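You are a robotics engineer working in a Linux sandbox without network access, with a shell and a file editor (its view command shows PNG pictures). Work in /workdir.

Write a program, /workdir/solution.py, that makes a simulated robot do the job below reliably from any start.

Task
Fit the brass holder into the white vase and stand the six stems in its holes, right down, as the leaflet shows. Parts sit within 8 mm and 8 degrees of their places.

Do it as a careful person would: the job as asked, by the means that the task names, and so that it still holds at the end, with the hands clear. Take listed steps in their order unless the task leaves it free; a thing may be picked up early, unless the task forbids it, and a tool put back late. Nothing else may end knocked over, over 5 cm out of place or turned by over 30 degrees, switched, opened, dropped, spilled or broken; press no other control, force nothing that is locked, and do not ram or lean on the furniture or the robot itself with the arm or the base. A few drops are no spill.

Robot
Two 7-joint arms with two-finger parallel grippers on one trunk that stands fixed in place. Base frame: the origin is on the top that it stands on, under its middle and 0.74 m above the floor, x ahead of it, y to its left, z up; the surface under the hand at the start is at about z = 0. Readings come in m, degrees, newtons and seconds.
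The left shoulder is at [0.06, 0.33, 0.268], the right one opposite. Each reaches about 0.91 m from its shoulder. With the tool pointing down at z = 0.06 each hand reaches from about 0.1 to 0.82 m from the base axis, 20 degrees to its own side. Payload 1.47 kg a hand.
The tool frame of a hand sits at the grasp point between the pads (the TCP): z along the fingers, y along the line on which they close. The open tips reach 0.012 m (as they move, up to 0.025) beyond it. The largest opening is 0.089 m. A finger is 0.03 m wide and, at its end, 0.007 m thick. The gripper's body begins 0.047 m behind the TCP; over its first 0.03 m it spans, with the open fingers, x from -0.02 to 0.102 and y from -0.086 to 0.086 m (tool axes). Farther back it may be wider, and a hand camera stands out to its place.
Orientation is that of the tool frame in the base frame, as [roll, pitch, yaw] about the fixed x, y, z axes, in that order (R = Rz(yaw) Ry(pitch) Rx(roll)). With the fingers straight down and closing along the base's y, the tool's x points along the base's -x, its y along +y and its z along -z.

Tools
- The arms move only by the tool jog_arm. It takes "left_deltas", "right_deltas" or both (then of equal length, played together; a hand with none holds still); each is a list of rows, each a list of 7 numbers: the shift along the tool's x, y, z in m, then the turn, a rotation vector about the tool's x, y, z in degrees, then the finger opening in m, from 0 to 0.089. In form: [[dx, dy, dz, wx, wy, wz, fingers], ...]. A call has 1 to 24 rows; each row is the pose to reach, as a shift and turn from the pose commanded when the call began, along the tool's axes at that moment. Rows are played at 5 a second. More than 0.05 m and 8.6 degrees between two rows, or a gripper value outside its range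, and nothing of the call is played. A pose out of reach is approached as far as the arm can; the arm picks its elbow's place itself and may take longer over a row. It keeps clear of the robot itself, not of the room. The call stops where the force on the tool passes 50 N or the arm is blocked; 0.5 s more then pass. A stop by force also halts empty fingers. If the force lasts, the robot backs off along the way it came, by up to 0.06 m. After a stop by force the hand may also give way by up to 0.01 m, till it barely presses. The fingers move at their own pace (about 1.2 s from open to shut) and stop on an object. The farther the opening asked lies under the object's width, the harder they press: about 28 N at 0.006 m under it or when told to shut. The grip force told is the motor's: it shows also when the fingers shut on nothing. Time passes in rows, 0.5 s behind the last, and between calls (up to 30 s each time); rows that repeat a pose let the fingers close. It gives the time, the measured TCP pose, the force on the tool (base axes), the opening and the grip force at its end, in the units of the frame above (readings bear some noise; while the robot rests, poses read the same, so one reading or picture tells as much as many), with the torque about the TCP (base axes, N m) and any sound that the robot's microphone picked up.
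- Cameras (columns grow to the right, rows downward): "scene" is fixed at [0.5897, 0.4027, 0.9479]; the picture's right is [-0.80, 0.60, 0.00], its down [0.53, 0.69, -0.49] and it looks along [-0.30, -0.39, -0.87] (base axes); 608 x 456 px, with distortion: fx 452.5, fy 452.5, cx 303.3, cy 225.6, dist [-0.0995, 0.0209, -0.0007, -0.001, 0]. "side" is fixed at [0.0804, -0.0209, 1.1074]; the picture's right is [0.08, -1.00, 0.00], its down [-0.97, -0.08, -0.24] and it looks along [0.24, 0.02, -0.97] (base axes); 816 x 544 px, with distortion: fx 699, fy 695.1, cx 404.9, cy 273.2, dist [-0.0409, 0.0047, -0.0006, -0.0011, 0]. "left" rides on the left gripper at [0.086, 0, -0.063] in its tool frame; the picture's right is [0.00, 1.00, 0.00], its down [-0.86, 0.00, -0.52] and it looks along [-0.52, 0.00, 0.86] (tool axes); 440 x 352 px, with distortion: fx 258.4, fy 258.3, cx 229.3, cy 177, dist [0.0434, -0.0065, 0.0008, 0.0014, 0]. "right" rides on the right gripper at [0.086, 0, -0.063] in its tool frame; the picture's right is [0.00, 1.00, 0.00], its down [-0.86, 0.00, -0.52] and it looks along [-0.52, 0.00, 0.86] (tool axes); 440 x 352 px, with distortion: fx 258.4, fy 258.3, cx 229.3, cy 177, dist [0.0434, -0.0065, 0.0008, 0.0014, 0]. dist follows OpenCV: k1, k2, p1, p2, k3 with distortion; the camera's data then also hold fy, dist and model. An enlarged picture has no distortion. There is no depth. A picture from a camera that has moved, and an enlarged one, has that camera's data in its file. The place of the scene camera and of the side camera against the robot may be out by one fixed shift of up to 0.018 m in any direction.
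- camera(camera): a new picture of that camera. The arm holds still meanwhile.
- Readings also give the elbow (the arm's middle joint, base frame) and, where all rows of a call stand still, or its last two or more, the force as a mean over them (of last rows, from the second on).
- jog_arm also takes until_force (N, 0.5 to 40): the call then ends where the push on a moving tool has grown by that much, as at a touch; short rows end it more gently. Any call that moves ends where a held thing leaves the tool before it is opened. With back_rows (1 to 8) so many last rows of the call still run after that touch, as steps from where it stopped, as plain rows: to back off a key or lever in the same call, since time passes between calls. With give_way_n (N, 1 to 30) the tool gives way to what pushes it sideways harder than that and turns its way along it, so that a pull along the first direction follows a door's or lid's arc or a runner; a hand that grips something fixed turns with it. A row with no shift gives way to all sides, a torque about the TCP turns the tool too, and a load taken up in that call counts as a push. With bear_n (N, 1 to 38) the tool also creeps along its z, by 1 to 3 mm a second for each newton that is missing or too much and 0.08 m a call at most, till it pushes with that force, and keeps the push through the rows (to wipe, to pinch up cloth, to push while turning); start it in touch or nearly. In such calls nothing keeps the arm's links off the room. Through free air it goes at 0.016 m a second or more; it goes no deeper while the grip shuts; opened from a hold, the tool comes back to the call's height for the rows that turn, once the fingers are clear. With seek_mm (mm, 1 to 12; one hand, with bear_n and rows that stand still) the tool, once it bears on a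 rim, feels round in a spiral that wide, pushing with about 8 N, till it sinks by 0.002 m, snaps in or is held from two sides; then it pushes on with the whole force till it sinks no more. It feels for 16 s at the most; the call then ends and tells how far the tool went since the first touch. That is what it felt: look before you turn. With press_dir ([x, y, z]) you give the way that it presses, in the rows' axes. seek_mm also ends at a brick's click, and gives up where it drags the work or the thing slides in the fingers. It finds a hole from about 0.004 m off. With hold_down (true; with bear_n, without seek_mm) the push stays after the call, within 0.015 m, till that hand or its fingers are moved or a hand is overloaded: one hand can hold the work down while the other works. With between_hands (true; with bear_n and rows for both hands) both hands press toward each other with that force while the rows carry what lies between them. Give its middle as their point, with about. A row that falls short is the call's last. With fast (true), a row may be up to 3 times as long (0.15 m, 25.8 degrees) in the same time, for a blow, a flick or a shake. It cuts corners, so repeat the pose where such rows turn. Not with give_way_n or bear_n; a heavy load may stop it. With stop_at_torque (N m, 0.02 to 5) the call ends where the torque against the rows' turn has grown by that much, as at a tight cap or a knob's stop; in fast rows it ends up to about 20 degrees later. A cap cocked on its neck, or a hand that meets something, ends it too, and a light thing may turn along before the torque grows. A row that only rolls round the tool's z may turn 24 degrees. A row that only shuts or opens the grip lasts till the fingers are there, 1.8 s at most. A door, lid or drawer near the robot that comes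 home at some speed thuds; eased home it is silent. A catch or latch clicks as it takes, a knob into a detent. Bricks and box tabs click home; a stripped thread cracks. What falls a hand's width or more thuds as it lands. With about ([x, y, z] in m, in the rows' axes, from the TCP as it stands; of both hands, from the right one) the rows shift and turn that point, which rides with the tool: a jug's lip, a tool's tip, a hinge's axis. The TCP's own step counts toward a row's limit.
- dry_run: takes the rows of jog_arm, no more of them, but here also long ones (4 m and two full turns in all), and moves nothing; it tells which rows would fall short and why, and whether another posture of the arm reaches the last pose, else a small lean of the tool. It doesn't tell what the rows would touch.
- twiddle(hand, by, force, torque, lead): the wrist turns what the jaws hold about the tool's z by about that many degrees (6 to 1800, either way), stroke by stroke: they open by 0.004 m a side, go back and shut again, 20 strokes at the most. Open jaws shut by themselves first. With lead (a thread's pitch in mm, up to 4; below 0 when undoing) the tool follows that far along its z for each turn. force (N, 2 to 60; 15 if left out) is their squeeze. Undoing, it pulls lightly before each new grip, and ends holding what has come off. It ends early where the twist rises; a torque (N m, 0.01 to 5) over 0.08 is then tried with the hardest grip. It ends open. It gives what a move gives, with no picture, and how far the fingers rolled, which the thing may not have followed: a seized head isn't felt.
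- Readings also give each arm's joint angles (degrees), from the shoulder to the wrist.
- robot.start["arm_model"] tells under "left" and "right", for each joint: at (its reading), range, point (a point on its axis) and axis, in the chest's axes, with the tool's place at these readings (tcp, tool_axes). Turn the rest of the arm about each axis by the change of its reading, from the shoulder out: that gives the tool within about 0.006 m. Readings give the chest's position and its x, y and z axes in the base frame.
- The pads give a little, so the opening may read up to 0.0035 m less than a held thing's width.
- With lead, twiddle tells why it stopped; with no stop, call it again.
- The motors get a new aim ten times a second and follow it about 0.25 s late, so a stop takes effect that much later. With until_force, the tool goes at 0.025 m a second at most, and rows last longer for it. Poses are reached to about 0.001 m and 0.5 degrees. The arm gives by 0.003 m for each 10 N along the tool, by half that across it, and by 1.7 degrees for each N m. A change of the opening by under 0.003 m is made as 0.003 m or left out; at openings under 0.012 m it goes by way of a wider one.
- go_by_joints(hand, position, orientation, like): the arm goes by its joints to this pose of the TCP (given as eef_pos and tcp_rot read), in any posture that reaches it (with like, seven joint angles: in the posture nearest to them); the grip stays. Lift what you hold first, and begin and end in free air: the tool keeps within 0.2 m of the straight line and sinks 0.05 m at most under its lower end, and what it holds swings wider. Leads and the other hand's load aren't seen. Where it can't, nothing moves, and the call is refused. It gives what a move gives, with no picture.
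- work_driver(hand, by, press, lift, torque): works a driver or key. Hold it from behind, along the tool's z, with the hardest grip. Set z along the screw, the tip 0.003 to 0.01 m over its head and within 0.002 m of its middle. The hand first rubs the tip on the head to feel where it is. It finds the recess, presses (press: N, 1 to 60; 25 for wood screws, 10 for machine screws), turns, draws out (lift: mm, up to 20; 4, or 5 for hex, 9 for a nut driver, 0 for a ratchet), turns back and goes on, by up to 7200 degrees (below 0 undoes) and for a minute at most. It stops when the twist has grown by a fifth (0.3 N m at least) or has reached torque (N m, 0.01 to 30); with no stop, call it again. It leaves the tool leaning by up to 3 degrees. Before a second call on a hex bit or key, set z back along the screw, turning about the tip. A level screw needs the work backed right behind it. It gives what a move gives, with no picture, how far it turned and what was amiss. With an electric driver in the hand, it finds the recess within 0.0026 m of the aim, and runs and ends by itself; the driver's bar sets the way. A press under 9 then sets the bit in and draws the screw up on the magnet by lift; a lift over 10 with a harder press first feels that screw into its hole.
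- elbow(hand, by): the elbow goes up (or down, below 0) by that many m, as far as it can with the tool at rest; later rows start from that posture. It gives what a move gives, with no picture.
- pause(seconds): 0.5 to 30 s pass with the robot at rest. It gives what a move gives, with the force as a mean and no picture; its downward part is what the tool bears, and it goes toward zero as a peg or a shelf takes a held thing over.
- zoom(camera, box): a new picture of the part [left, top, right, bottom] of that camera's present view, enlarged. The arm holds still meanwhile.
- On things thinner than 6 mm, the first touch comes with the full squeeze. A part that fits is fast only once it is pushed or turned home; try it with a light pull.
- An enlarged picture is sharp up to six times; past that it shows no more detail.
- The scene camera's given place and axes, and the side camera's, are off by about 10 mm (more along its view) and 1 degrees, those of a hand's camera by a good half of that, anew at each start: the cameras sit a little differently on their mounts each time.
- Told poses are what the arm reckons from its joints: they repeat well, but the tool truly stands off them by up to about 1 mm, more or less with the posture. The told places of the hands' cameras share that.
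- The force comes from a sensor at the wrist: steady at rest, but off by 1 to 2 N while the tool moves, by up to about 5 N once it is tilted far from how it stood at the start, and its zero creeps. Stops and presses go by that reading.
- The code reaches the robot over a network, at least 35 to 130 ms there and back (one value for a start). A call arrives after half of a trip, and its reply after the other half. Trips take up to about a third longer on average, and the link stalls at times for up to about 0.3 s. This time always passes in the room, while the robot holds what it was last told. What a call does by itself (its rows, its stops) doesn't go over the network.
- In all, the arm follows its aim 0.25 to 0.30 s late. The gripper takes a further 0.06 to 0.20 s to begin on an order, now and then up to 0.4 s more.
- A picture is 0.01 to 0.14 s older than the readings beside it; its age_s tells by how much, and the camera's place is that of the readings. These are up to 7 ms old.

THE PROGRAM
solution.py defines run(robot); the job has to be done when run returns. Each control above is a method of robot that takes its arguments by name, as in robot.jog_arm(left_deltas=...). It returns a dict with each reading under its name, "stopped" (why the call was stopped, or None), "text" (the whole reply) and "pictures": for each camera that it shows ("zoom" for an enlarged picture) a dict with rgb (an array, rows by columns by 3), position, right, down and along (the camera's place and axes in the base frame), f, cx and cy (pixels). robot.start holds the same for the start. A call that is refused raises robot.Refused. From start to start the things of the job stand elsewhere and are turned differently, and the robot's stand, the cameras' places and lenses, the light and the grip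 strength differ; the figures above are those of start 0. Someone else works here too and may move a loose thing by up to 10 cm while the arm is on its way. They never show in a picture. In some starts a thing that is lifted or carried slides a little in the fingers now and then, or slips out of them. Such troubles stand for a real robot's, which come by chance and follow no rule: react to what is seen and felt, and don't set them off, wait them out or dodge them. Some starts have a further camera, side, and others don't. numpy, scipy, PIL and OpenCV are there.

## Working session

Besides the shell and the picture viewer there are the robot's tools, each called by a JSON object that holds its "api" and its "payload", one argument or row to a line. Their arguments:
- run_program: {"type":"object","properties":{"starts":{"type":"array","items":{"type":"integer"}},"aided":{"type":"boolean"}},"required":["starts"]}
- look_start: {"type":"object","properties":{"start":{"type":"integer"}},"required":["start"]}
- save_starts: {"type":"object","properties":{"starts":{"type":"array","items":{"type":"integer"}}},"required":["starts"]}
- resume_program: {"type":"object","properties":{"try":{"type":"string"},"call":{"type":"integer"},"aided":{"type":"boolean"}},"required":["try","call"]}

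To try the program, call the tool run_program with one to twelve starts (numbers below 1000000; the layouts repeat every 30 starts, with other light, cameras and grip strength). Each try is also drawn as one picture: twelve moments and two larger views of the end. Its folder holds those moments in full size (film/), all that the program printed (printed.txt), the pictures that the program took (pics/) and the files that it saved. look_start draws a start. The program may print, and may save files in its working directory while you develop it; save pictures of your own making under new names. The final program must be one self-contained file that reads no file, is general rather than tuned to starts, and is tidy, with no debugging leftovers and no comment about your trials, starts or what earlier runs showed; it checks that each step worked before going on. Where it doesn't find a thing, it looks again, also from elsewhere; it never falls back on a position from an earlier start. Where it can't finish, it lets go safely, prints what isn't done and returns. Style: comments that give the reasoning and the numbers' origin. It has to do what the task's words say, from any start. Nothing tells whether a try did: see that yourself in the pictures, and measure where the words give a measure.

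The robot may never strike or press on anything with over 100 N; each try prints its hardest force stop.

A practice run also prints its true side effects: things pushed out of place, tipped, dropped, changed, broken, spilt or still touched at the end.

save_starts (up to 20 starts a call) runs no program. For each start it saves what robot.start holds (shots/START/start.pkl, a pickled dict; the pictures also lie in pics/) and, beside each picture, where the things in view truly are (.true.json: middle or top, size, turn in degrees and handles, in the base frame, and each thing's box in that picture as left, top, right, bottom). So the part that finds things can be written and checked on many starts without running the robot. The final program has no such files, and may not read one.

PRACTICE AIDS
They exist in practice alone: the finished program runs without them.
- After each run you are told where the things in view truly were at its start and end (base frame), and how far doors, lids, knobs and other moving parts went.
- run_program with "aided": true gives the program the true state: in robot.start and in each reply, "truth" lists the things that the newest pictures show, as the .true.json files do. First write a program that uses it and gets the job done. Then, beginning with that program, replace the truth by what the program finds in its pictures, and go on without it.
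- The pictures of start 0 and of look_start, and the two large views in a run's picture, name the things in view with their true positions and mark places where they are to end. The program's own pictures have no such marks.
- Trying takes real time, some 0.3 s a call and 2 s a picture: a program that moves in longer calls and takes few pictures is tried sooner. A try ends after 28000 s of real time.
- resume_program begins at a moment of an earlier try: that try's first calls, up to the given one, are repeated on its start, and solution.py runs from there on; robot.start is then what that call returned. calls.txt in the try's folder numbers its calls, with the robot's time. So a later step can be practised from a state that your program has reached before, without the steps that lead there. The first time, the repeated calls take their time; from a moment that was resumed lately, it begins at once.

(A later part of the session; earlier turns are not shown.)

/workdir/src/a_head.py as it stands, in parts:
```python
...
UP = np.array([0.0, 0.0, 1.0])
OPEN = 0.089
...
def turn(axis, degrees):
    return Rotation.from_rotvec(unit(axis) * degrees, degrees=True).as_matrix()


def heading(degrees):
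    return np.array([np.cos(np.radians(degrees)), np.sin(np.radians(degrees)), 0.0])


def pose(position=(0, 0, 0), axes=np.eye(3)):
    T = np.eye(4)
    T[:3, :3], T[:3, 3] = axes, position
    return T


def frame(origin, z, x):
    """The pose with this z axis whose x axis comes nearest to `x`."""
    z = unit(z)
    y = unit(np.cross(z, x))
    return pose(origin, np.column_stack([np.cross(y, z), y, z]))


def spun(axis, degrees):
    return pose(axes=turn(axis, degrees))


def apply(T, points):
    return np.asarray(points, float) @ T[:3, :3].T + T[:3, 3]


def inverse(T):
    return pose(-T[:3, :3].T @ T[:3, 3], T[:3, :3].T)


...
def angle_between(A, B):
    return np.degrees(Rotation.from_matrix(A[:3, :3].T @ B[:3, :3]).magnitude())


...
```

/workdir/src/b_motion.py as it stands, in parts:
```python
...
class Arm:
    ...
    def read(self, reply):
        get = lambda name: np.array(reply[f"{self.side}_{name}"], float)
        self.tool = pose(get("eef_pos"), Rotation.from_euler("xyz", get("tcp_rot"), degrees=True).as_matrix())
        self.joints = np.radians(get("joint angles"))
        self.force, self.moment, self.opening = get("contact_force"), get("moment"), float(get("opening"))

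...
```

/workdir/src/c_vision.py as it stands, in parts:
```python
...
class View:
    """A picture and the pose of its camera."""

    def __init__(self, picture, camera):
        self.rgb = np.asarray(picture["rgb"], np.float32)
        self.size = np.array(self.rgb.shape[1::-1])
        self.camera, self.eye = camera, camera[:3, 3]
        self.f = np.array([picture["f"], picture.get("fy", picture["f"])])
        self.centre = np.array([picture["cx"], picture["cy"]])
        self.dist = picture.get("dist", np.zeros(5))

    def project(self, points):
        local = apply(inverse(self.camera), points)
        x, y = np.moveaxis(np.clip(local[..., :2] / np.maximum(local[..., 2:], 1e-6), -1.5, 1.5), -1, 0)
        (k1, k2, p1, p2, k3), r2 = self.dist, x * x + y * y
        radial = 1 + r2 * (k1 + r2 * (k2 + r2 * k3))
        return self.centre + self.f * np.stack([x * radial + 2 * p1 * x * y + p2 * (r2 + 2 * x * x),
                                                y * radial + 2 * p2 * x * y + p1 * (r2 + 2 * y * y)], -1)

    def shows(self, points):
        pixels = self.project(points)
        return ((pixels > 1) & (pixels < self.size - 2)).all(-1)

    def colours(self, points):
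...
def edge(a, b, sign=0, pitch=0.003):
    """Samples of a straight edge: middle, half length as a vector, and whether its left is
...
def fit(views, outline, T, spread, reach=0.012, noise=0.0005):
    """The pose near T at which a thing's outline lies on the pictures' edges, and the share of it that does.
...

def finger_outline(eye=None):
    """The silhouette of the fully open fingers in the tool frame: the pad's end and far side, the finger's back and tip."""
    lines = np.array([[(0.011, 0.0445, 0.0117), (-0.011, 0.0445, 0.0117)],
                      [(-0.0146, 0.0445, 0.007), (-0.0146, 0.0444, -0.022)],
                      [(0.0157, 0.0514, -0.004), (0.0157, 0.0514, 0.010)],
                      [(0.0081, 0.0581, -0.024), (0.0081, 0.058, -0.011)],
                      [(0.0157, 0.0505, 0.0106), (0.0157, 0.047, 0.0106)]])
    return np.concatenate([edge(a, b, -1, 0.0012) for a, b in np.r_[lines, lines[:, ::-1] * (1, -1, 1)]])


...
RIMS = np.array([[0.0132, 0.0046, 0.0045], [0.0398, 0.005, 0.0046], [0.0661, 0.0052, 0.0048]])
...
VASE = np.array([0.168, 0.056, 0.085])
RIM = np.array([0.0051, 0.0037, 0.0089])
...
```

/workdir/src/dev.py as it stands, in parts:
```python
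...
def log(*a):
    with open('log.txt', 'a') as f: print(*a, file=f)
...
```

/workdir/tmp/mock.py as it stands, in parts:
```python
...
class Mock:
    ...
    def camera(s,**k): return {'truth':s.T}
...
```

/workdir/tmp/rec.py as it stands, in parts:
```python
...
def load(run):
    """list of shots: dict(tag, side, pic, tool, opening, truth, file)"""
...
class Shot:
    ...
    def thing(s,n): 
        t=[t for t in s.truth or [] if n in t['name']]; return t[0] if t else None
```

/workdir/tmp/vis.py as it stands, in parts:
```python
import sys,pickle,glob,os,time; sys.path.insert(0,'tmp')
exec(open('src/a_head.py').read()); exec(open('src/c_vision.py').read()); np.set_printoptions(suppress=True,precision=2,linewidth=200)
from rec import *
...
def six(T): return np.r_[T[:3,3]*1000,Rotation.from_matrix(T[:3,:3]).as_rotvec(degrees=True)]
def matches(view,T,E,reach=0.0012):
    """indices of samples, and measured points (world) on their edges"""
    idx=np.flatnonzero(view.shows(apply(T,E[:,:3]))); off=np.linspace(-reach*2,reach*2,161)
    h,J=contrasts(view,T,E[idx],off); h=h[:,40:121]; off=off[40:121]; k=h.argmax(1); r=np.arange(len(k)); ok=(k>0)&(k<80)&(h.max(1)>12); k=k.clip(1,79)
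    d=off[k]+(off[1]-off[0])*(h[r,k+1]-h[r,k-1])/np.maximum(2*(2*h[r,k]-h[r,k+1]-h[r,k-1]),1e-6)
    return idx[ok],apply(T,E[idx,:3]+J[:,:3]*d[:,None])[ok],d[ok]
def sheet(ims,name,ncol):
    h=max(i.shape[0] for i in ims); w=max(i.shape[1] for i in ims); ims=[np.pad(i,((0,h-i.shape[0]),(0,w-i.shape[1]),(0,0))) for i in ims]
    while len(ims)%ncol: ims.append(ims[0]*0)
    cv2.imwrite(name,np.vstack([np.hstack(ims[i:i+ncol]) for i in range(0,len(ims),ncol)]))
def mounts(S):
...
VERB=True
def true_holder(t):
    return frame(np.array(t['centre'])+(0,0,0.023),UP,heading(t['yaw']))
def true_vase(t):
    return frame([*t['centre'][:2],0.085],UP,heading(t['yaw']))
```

View /workdir/tmp/m1.png

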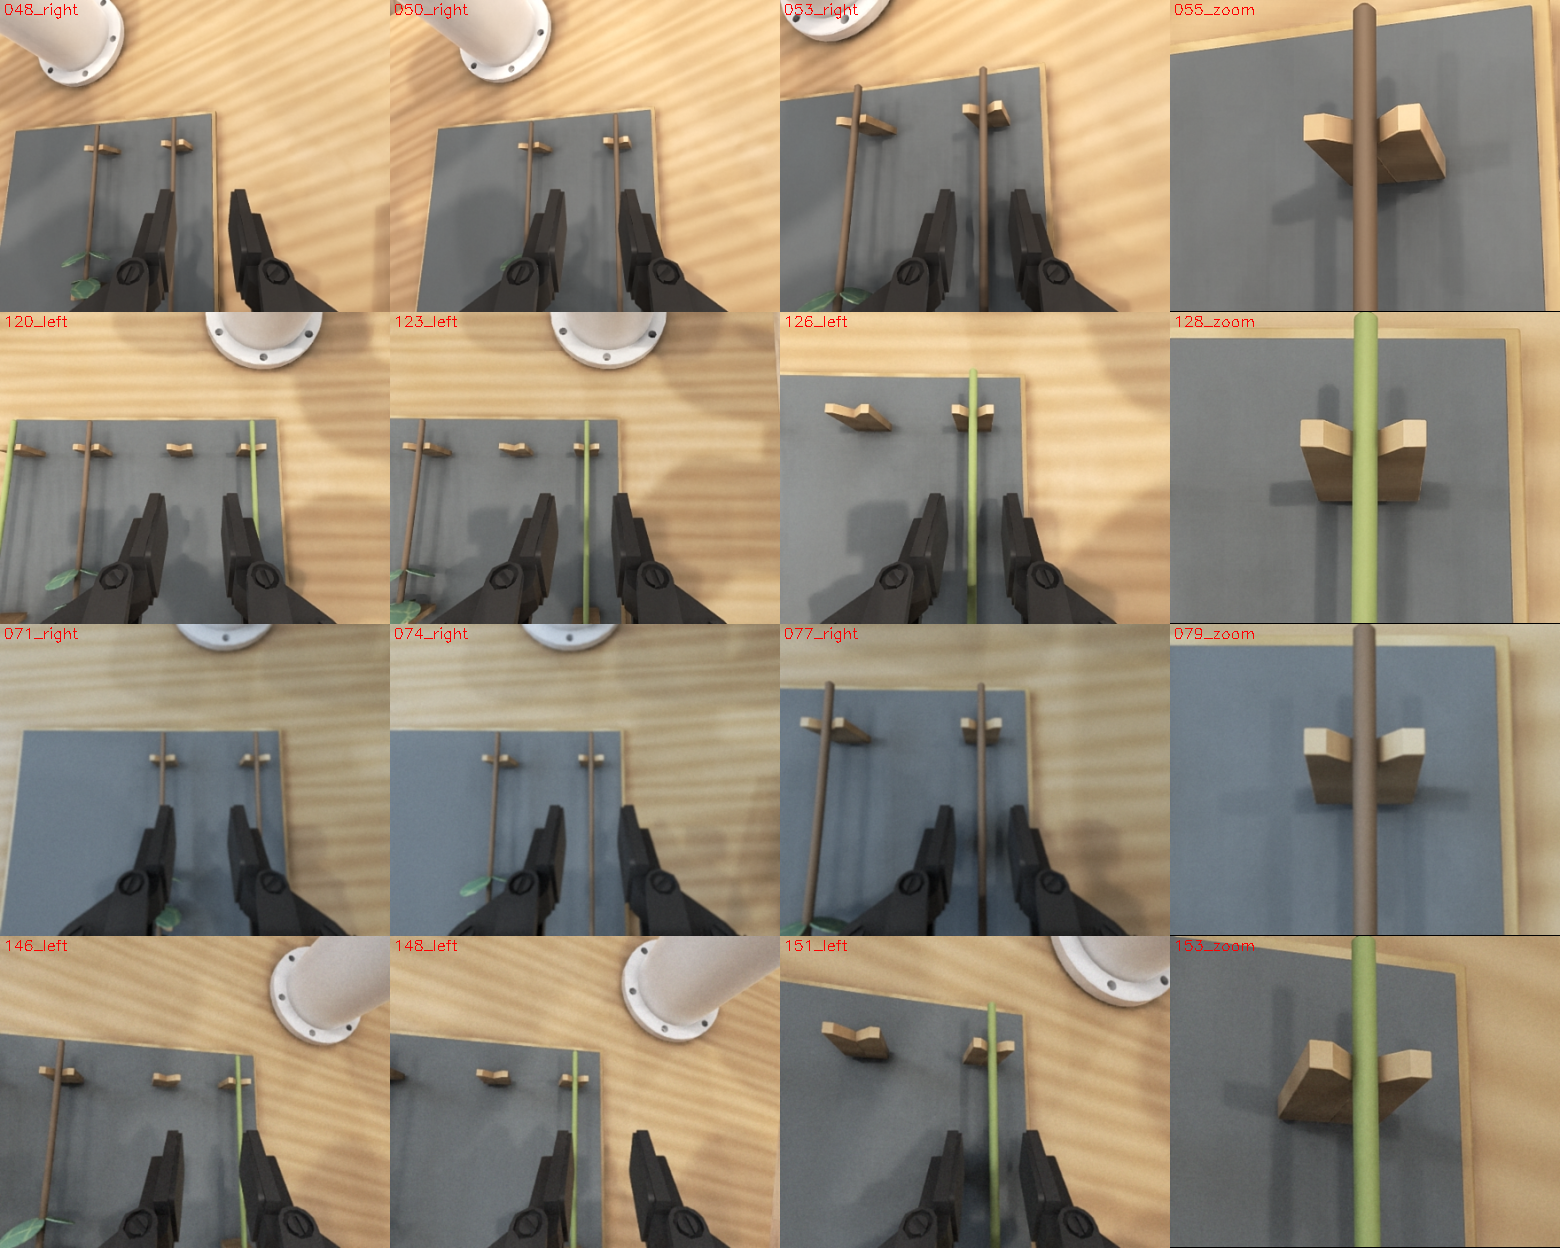

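```bash
cd /workdir; export OMP_NUM_THREADS=1 OPENBLAS_NUM_THREADS=1; python - <<'E'
s=open('src/c_vision.py').read()
s=s.replace('''    """A picture and the pose of its camera."""

    def __init__(self, picture, camera):''','''    """A picture, the pose of its camera, and convex bodies (sets of points) that hide parts of it."""

    def __init__(self, picture, camera, hiding=()):''')
s=s.replace('''        self.dist = picture.get("dist", np.zeros(5))
''','''        self.dist = picture.get("dist", np.zeros(5))
        self.clear = np.pad(np.ones(self.size[::-1] - 4, np.uint8), 2)
        for points in hiding:
            cv2.fillConvexPoly(self.clear, cv2.convexHull(self.project(points).astype(np.int32)), 0)
''')
s=s.replace('''        pixels = self.project(points)
        return ((pixels > 1) & (pixels < self.size - 2)).all(-1)
''','''        pixels = np.clip(self.project(points), 0, self.size - 1).astype(int)
        return self.clear[pixels[..., 1], pixels[..., 0]] > 0
''')
s=s.replace('''def finger_outline(''','''def corners(x, y, z):
    return np.array(list(itertools.product(x, y, z)))


def finger_bodies(opening):
    """What the fingers and their links hide, in the tool frame; the tips reach out as they close."""
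    half, tip = opening / 2, 0.013 + 0.013 * np.sqrt(1 - min(opening / OPEN, 1))
    pad = np.r_[corners((-0.016, 0.016), (half - 0.001, half + 0.008), (tip, tip - 0.04)),
                corners((-0.016, 0.016), (half, half + 0.026), (tip - 0.042,))]
    link = np.r_[corners((-0.02, 0.02), (half, half + 0.03), (tip - 0.036,)), corners((-0.02, 0.02), (0.02, 0.09), (-0.05,))]
    return [part * (1, side, 1) for part in (pad, link) for side in (1, -1)]


def finger_outline(''')
open('src/c_vision.py','w').write(s)
E
cat > tmp/t5.py <<'E'
exec(open('tmp/vis.py').read()); VERB=False
S=load('011_start72'); M=mounts(S); ims=[]
for tag in ('survey','holder_over','vase_a','stem_over','hole_look','hole_out'):
    s=[s for s in S if s.tag==tag][0]
    v=View(s.pic,s.tool@M[s.side],[apply(s.tool,b) for b in finger_bodies(s.opening)])
    im=v.rgb[...,::-1].astype(np.uint8).copy(); im[v.clear==0,2]=160; ims.append(im)
sheet(ims,'tmp/m1.png',3)
E
python tmp/t5.py
```

```text
(no output)
```

View /workdir/tmp/m1.png

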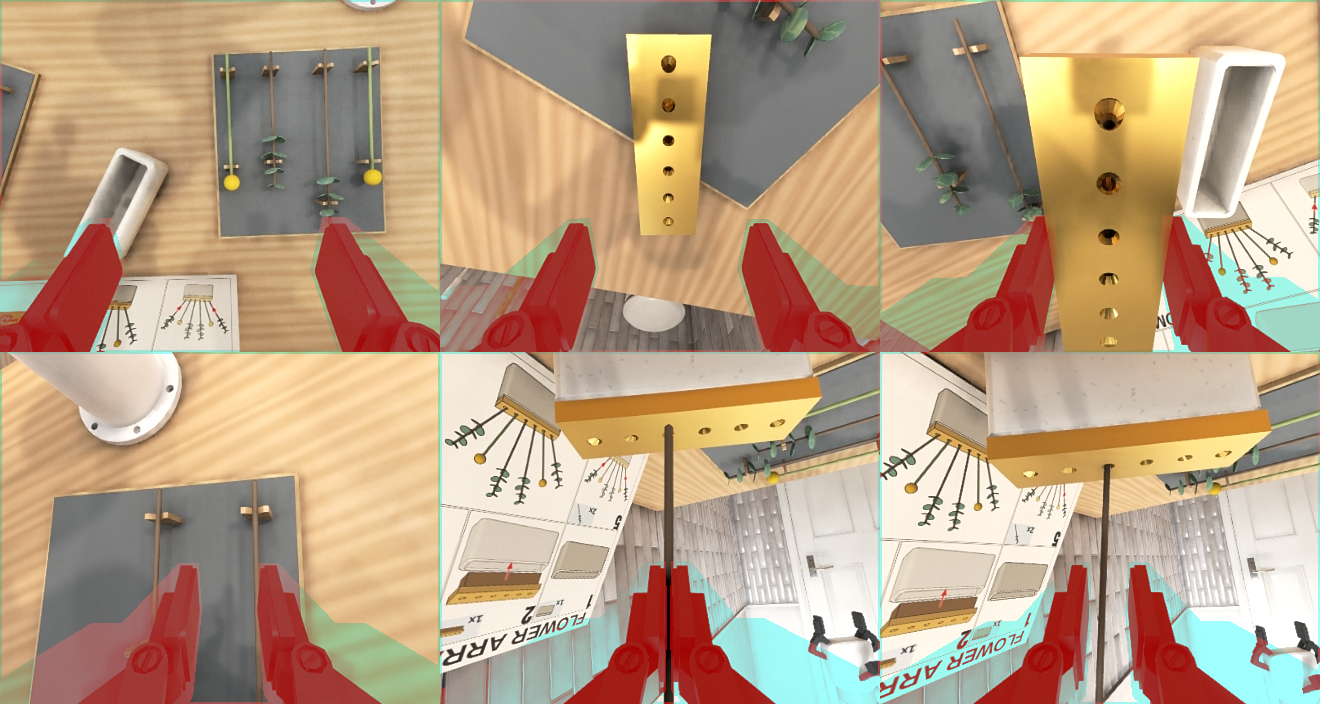

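```bash
cd /workdir; export OMP_NUM_THREADS=1 OPENBLAS_NUM_THREADS=1; python - <<'E'
s=open('src/c_vision.py').read()
a=s.index("    pad = np.r_[corners"); b=s.index("def finger_outline(")
s=s[:a]+'''    pad = np.r_[corners((-0.016, 0.016), (half - 0.001, half + 0.008), (tip,)),
                corners((-0.016, 0.016), (half - 0.001, half + 0.012), (tip - 0.04,))]
    link = np.r_[corners((-0.012, 0.014), (half, half + 0.02), (tip - 0.04,)),
                 corners((-0.012, 0.014), (half, half + 0.04), (tip - 0.075,))]
    return [part * (1, side, 1) for part in (pad, link) for side in (1, -1)]


'''+s[b:]
open('src/c_vision.py','w').write(s)
E
cat > src/d_search.py <<'E'
# ------------------------------------------------------------------ search

PITCH = 0.002


def top_view(view, z):
    """The picture as seen from above on the level z: the places, their log colours, and which of them show."""
    x, y = np.meshgrid(np.arange(0, 0.7, PITCH), np.arange(-0.85, 0.7, PITCH), indexing="ij")
    places = np.stack([x, y, np.full_like(x, z)], -1)
    shown = view.shows(places)
    left, top, width, height = cv2.boundingRect(shown.astype(np.uint8))
    part = np.s_[top:top + max(height, 2), left:left + max(width, 2)]
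    return places[part], np.log(view.colours(places[part]) + 8), shown[part]


def blurred(image, sigma):
    return cv2.GaussianBlur(image.astype(np.float32), (0, 0), sigma / PITCH)


def peaks(score, least, apart, count):
    """The indices of the highest local maxima."""
    top = np.argwhere((score >= ndimage.maximum_filter(score, 2 * round(apart / PITCH) + 1)) & (score > least))
    return sorted(map(tuple, top), key=lambda at: -score[at])[:count]


def matches(places, feature, plus, minus, least, yaws=range(0, 180, 3)):
    """Level poses at which a feature is high on one set of points and low on another, best first."""
    reach = int(np.linalg.norm(np.r_[plus, minus], axis=1).max() / PITCH) + 2
    scores = []
    for yaw in yaws:
        kernel = np.zeros((2 * reach + 1,) * 2, np.float32)
        for points, weight in ((plus, 1), (minus, -1)):
            i, j, _ = np.rint(points @ turn(UP, yaw).T / PITCH).astype(int).T + reach
            np.add.at(kernel, (i, j), weight / len(points))
        scores.append(cv2.filter2D(feature.astype(np.float32), -1, kernel, borderType=cv2.BORDER_CONSTANT))
    score, best = np.max(scores, 0), np.argmax(scores, 0)
    return [(pose(places[at], turn(UP, yaws[best[at]])), score[at]) for at in peaks(score, least, 0.01, 3)]


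def holder_guesses(view, z):
    """Six dark spots in a row, with none between and beside them."""
    places, colours, shown = top_view(view, z)
    grey = colours[..., :2].mean(-1)
    dark = np.clip(blurred(blurred(grey, 0.005) - grey, 0.002) / 0.06, 0, 1) * shown
    holes = np.r_[RIMS, -RIMS] * (1, 0, 0)
    around = np.concatenate([holes + step for step in ((0.013, 0, 0), (-0.013, 0, 0), (0, 0.013, 0), (0, -0.013, 0))])
    return matches(places, dark, holes, around, 0.3)


def vase_guesses(view):
    """A ring that is brighter in blue than what lies in and around it."""
    places, colours, shown = top_view(view, VASE[2])
    blue = colours[..., 2]
    bright = np.clip((blurred(blue, 0.002) - blurred(blue, 0.01)) / 0.1, -1, 1) * shown

    def ring(inset):
        x, y, _ = VASE / 2 - inset
        points = np.array([(x, y, 0), (-x, y, 0), (-x, -y, 0), (x, -y, 0)])
        return np.concatenate([edge(a, b)[:, :3] for a, b in zip(points, np.roll(points, 1, 0))])
    return matches(places, bright, ring(RIM[2] / 2), np.r_[ring(0.016), ring(-0.007)], 0.5)


def leaflet_guesses(view):
    """The leaflet's front edge: a long straight step from the table's wood to white paper."""
    places, colours, shown = top_view(view, 0.002)
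    step = blurred(np.roll(colours, -3, 0) - np.roll(colours, 3, 0), 0.002)
    white = np.minimum(step[..., 2], step[..., 2] - step[..., 0])
    white = np.clip(white / 0.2, 0, 1) * ndimage.minimum_filter(shown, 9, mode="constant")
    line = edge((0, -0.16, 0), (0, 0.16, 0))[:, :3]
    return matches(places, white, line, line - (0.015, 0, 0), 0.2, range(-20, 21))
E
cat >> tmp/vis.py <<'E'
exec(open('src/d_search.py').read().replace('def matches','def matches')); import functools
RUNS=sorted(os.path.basename(r) for r in glob.glob('runs/01[01]_*'))
def cached(run):
    f=f'tmp/cache_{run}.pkl'; S=load(run)
    if not os.path.exists(f): pickle.dump(mounts(S),open(f,'wb'))
    M=pickle.load(open(f,'rb'))
    for s in S:
        if s.side in M: s.mount=M[s.side]
    return S
def V(s): return View(s.pic,s.tool@s.mount,[apply(s.tool,b) for b in finger_bodies(s.opening)])
def first(S,n):
    for s in S:
        if s.thing(n): return s.thing(n)
def off(T,U):
    U=min([U,U@spun(UP,180)],key=lambda U:angle_between(T,U)); return six(inverse(U)@T)
VERB=False
E
cat > tmp/t6.py <<'E'
exec(open('tmp/vis.py').read())
for run in RUNS:
    S=cached(run); H=true_holder(first(S,'holder')); Vt=true_vase(first(S,'white')); lf=first(S,'leaflet'); ax=heading(lf['yaw']+90); Lf=frame(np.array([*lf['centre'][:2],0])-0.0965*ax,UP,ax)
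    o={'H':'','V':'','L':''}; t=time.time()
    for s in S:
        if s.tag=='survey' or (s.tag=='start' and s.side in('left','right')):
            v=V(s)
            for n,g,T,outl,sp in (('H',holder_guesses(v,0.055),H,holder_outline,[0.004]*3+[0.06,0.08,0.04]),('V',vase_guesses(v),Vt,vase_outline,[0.004,0.004,0.001,0.002,0.002,0.04])):
                for G,sc in g:
                    F,q=fit([v],outl,G,sp); e=off(F,T); good=np.abs(e[:3]).max()<8
                    if good or q>0.45: o[n]+=f"{'' if good else 'X'}{sc:.2f}/{q:.2f}"+(f"({np.abs(e[:3]).max():.0f},{abs(e[5]):.0f}) " if good else ' ')
            g=leaflet_guesses(v)
            if g: e=six(inverse(Lf)@g[0][0]); o['L']+=f"{g[0][1]:.2f}({e[0]:.0f},{e[5]:.0f}) "
    print(run[4:],round(time.time()-t)); [print('  ',k,x) for k,x in o.items()]
E
python tmp/t6.py
```

```text
start62 8
   H X0.81/0.50 X0.79/0.47 X0.79/0.48 1.00/0.86(2,0) 1.00/0.85(2,0) X0.94/0.66 1.00/0.90(1,1) 1.00/0.96(2,1) 1.00/0.90(1,0) 
   V 1.75/1.00(1,0) X1.30/0.61 X1.30/0.60 0.98/1.00(1,0) X0.69/0.53 X0.65/0.50 X0.58/0.46 X0.53/0.53 1.77/1.00(2,0) X1.25/0.71 X1.19/0.72 1.29/1.00(2,0) X0.83/0.69 X0.78/0.64 X0.70/0.61 
   L 0.80(-0,-2) 0.88(4,-1) 0.57(-2,1) 0.37(-322,8) 0.85(-0,-1) 0.64(-4,-1) 0.53(-2,2) 
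start64 8
   H X0.72/0.48 X0.89/0.62 0.83/0.89(2,1) 0.83/0.89(1,1) 1.00/0.95(3,0) 1.00/0.96(3,0) 1.00/0.97(3,0) 
   V 0.96/1.00(1,0) X0.85/0.46 1.42/1.00(2,0) X0.91/0.58 X0.89/0.49 X0.57/0.56 1.78/1.00(2,0) X1.23/0.65 X1.15/0.69 1.07/1.00(2,0) X0.72/0.73 
   L 1.00(4,-1) 0.94(2,1) 0.67(-2,2) 0.52(-4,2) 0.90(-0,2) 0.54(2,3) 0.43(12,4) 
start65 9
   H X0.73/0.49 1.00/0.89(2,0) 1.00/0.89(2,0) 1.00/0.89(2,0) 1.00/0.93(5,0) 1.00/0.94(5,0) 1.00/0.92(5,0) 
   V 1.54/1.00(2,0) X1.29/0.68 X0.89/0.52 1.63/1.00(3,0) X1.02/0.65 X1.00/0.67 X0.63/0.57 1.88/1.00(2,0) X1.30/0.69 X1.29/0.63 1.25/1.00(2,0) X0.87/0.75 X0.84/0.63 X0.64/0.62 X0.58/0.49 
   L 1.00(1,-1) 1.00(-1,-1) 0.90(-1,-2) 0.78(1,-2) 0.80(1,2) 0.65(1,3) 0.37(7,4) 
start66 9
   H 1.00/0.89(2,1) 1.00/0.88(2,1) 1.00/0.89(2,1) 1.00/0.92(3,0) 1.00/0.92(3,0) 1.00/0.92(3,0) 
   V 1.84/1.00(1,0) X1.32/0.66 X1.29/0.74 1.02/1.00(1,0) X0.68/0.66 X0.63/0.54 X0.67/0.49 X0.58/0.58 X0.55/0.50 1.76/1.00(1,0) X1.25/0.71 X1.23/0.73 1.40/1.00(1,1) X0.85/0.57 X0.79/0.59 X0.62/0.49 
   L 0.98(2,0) 0.98(3,0) 0.48(-4,-2) 0.40(-289,1) 0.96(2,0) 0.81(-6,0) 0.56(-7,0) 
start68 8
   H X0.98/0.46 X0.77/0.49 1.00/0.78(2,1) 1.00/0.84(1,0) 1.00/0.81(1,0) 1.00/1.00(2,0) 1.00/1.00(2,0) 1.00/1.00(2,0) 
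   V 1.80/0.99(1,0) X1.35/0.59 X1.27/0.55 1.38/0.90(1,0) X1.01/0.62 X0.91/0.67 1.08/1.00(1,1) X0.90/0.76 X0.88/0.64 X0.57/0.48 X0.57/0.66 1.84/1.00(2,0) X1.35/0.77 X1.22/0.69 1.06/1.00(1,0) X0.74/0.65 X0.72/0.64 X0.69/0.49 
   L 0.86(-3,-2) 0.79(2,-2) 0.47(0,-2) 0.31(-7,1) 0.89(-1,0) 0.66(-4,-1) 0.54(-6,0) 
start69 8
   H 1.00/0.76(4,1) 1.00/0.86(2,0) 1.00/0.81(2,0) 
   V 1.35/0.94(1,0) X0.82/0.59 X0.82/0.49 X0.83/0.72 X0.80/1.00 X0.70/0.52 1.73/1.00(2,0) X1.17/0.69 1.54/1.00(1,0) X1.21/0.79 
   L 0.72(-1,2) 0.81(4,0) 0.68(2,0) 0.52(-10,5) 0.86(3,0) 0.52(2,2) 0.48(-51,5) 
start70 8
   H X0.98/0.56 0.83/0.84(2,0) X0.69/0.53 X0.72/0.46 1.00/0.95(2,0) 1.00/0.95(2,0) 1.00/0.95(2,0) 
   V 1.87/0.99(1,0) X1.28/0.61 X1.25/0.71 1.49/1.00(1,0) X1.03/0.65 X0.95/0.58 X0.56/0.61 X0.73/0.46 1.27/1.00(2,0) X0.98/0.47 X0.97/0.46 1.89/1.00(2,0) X1.28/0.73 X1.25/0.64 X0.61/0.50 
   L 1.00(-1,-1) 1.00(2,0) 0.31(-122,5) 0.32(-341,21) 0.74(0,-3) 0.78(-0,-1) 0.81(0,2) 
start71 8
   H 0.94/0.92(3,0) X0.92/0.64 X0.85/0.48 1.00/0.97(2,0) 1.00/0.97(2,0) 1.00/0.97(2,0) 
   V 1.20/1.00(1,0) X1.01/0.70 1.43/1.00(1,1) X0.94/0.62 X0.88/0.63 0.78/1.00(1,1) X0.68/0.64 X0.66/0.65 1.45/1.00(1,0) X0.86/0.64 X0.85/0.71 X0.87/0.47 X0.62/0.51 X0.65/0.66 X0.61/0.51 
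   L 1.00(2,0) 0.82(0,1) 0.91(-4,1) 0.57(-3,1) 0.93(2,0) 0.68(2,3) 0.39(15,8) 
start72 8
   H X0.79/0.48 X0.73/0.50 1.00/0.76(4,1) 1.00/0.75(3,1) 1.00/0.78(4,1) 1.00/0.89(2,0) 1.00/0.91(3,0) 1.00/0.90(2,0) 
   V 1.39/1.00(2,0) X0.96/0.60 X0.86/0.47 1.35/1.00(2,0) X1.04/0.60 X0.92/0.49 0.92/1.00(2,0) X0.73/0.48 X0.71/0.59 X0.59/0.63 X0.53/0.54 1.85/1.00(2,0) X1.22/0.74 X1.20/0.72 0.80/1.00(3,1) X0.57/0.57 X0.64/0.54 X0.59/0.64 
   L 0.79(-1,-2) 0.76(2,-1) 0.63(5,-1) 0.45(4,0) 0.88(1,1) 0.57(-2,-2) 0.63(-290,16) 
start73 8
   H X0.90/0.66 0.83/0.97(2,0) 0.83/0.95(2,0) 1.00/0.98(1,1) 1.00/0.90(5,0) 1.00/0.98(4,0) 
   V 1.85/1.00(1,0) X1.28/0.71 X1.24/0.68 X0.83/0.54 0.79/1.00(2,1) X0.62/0.68 1.72/1.00(1,0) X1.16/0.62 1.27/1.00(1,0) X0.73/0.62 X0.59/0.65 
   L 1.00(2,1) 1.00(1,0) 0.50(-2,-1) 0.38(-311,6) 0.93(-0,0) 0.71(-2,-1) 0.55(-4,0) 
start74 8
   H 1.00/0.96(1,0) 1.00/0.96(1,0) 1.00/0.96(1,0) 1.00/0.97(3,0) 1.00/0.97(3,0) 1.00/0.97(3,0) 
   V 1.91/1.00(0,0) X1.30/0.59 X1.29/0.78 1.34/1.00(1,0) X0.98/0.64 X0.92/0.71 X0.54/0.51 X0.53/0.47 1.86/1.00(1,0) X1.27/0.76 X1.26/0.75 1.09/1.00(1,0) 
   L 1.00(4,0) 0.91(5,0) 0.70(3,1) 0.48(0,1) 0.91(-2,-1) 0.41(-240,2) 0.36(-74,4) 
start75 8
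   H X0.68/0.51 1.00/0.77(2,1) 1.00/0.76(2,1) 1.00/0.76(2,1) 1.00/0.83(1,1) 1.00/0.82(1,1) 1.00/0.83(1,1) 
   V 1.64/1.00(1,0) X1.22/0.56 X1.16/0.73 X1.36/0.67 1.34/1.00(1,0) X1.07/0.62 1.52/0.92(2,1) X1.11/0.63 X0.97/0.62 1.61/1.00(1,0) X1.10/0.78 X1.09/0.72 1.43/1.00(2,0) X1.38/0.70 X1.08/0.71 X0.70/0.47 X0.69/0.52 
   L 0.99(7,0) 0.94(5,0) 0.58(-193,8) 0.37(-284,5) 0.93(3,0) 0.96(-3,-1) 0.66(-5,0) 
start76 8
   H X0.79/0.72 0.79/0.71(3,0) X0.73/0.51 1.00/0.81(3,0) 1.00/0.83(3,0) 1.00/0.86(3,0) 
   V 0.93/1.00(1,0) 1.16/1.00(1,1) X0.94/0.65 1.46/1.00(2,1) X0.97/0.68 X0.95/0.71 X0.61/0.54 X0.58/0.54 X0.55/0.50 1.84/1.00(2,1) X1.28/0.76 X1.25/0.75 1.34/1.00(1,0) X0.80/0.72 X0.78/0.64 X0.60/0.53 
   L 1.00(-0,-2) 1.00(-1,1) 0.59(4,-2) 0.43(-7,4) 0.98(-2,-1) 0.54(-2,-2) 0.37(-3,1) 
start77 8
   H 1.00/0.83(2,1) 1.00/0.80(2,1) 1.00/0.87(4,0) 1.00/0.97(2,0) 1.00/0.96(2,0) 1.00/0.97(2,0) 
   V 1.37/1.00(2,0) 1.64/1.00(1,1) X1.08/0.67 X1.08/0.73 1.83/1.00(3,0) X1.25/0.62 X1.21/0.70 1.30/1.00(3,0) X0.80/0.76 X0.75/0.61 X0.64/0.50 X0.58/0.53 
   L 1.00(-4,0) 0.95(6,0) 0.60(2,2) 0.44(-0,2) 0.85(-4,0) 0.55(-6,1) 0.41(-2,1) 
start78 9
   H X0.70/0.65 X0.77/0.47 1.00/0.86(1,0) 1.00/0.72(3,0) 1.00/0.90(1,0) 1.00/0.94(0,0) 1.00/0.93(1,0) 1.00/0.95(1,0) 
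   V 1.79/1.00(1,0) X1.24/0.68 X1.21/0.62 X0.83/0.51 1.45/1.00(1,0) X1.30/0.60 X1.12/0.78 1.73/1.00(1,0) X1.21/0.73 X1.17/0.63 1.41/1.00(1,0) X0.89/0.72 
   L 1.00(-0,-1) 1.00(-0,1) 0.55(-234,-20) 0.40(-10,5) 1.00(2,-1) 0.66(-4,0) 0.44(2,3) 
start79 8
   H X0.93/0.50 0.91/0.79(4,1) 1.00/0.80(3,1) 1.00/0.82(2,0) 1.00/0.81(3,1) 
   V 1.34/1.00(1,0) X1.11/0.78 X0.65/0.47 1.50/1.00(1,0) X1.01/0.69 X0.94/0.47 1.58/1.00(1,0) X0.99/0.69 X0.98/0.63 
   L 1.00(-6,0) 0.90(2,0) 0.47(-1,-2) 0.32(-26,0) 0.91(-5,0) 0.71(-2,1) 0.53(-7,-1) 
start80 9
   H X0.87/0.59 0.83/0.87(1,1) 1.00/0.96(4,0) 1.00/0.95(4,0) 1.00/0.93(2,0) 
   V 1.36/1.00(2,0) 1.20/1.00(1,0) X0.89/0.57 0.95/1.00(1,0) X0.86/0.59 X0.80/0.66 X0.63/0.46 1.85/1.00(2,0) X1.26/0.73 X1.24/0.69 1.27/1.00(2,0) X0.71/0.59 X0.67/0.52 X0.68/0.55 
   L 1.00(-0,-1) 1.00(1,-1) 0.53(-1,2) 0.40(-2,1) 0.85(2,0) 0.63(-3,-2) 0.44(-4,1) 
start81 9
   H X0.73/0.48 1.00/0.91(4,0) 1.00/0.91(4,0) 1.00/0.91(4,0) 1.00/0.94(3,0) 1.00/0.93(3,0) 1.00/0.95(3,0) 
   V 1.73/1.00(3,0) X1.19/0.55 0.99/1.00(0,0) X0.58/0.46 X0.54/0.65 1.80/1.00(3,0) X1.23/0.71 1.33/1.00(2,0) X0.81/0.67 X0.74/0.64 X0.72/0.47 X0.62/0.48 
   L 1.00(-4,0) 1.00(1,1) 0.84(5,-2) 0.47(-6,4) 0.80(-2,1) 0.41(-7,-2) 0.30(-305,6) 
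```

```bash
cd /workdir; export OMP_NUM_THREADS=1 OPENBLAS_NUM_THREADS=1; cat > tmp/t7.py <<'E'
exec(open('tmp/vis.py').read())
ims=[]
for run,i in (('011_start72',1),('011_start77',3),('010_start69',1),('011_start79',3),('011_start70',0)):
    S=cached(run); s=[s for s in S if s.tag=='survey'][i]; v=V(s)
    places,c,shown=top_view(v,0.036)
    R,G,B=np.moveaxis(blurred(c,0.002),-1,0)
    leaf=np.minimum(G-R,G-B); yellow=np.minimum(R,G)-B
    f=lambda a,lo,hi: cv2.cvtColor((np.clip((a-lo)/(hi-lo),0,1)*255*shown).astype(np.uint8),cv2.COLOR_GRAY2BGR)
    ims+=[(np.exp(c)-8).clip(0,255)[...,::-1].astype(np.uint8),f(leaf,-0.1,0.3),f(yellow,0,2.5),f(blurred(yellow,0.005)-blurred(yellow,0.015),0,1.2)]
sheet(ims,'tmp/m1.png',4)
E
python tmp/t7.py
```

```text
(no output)
```

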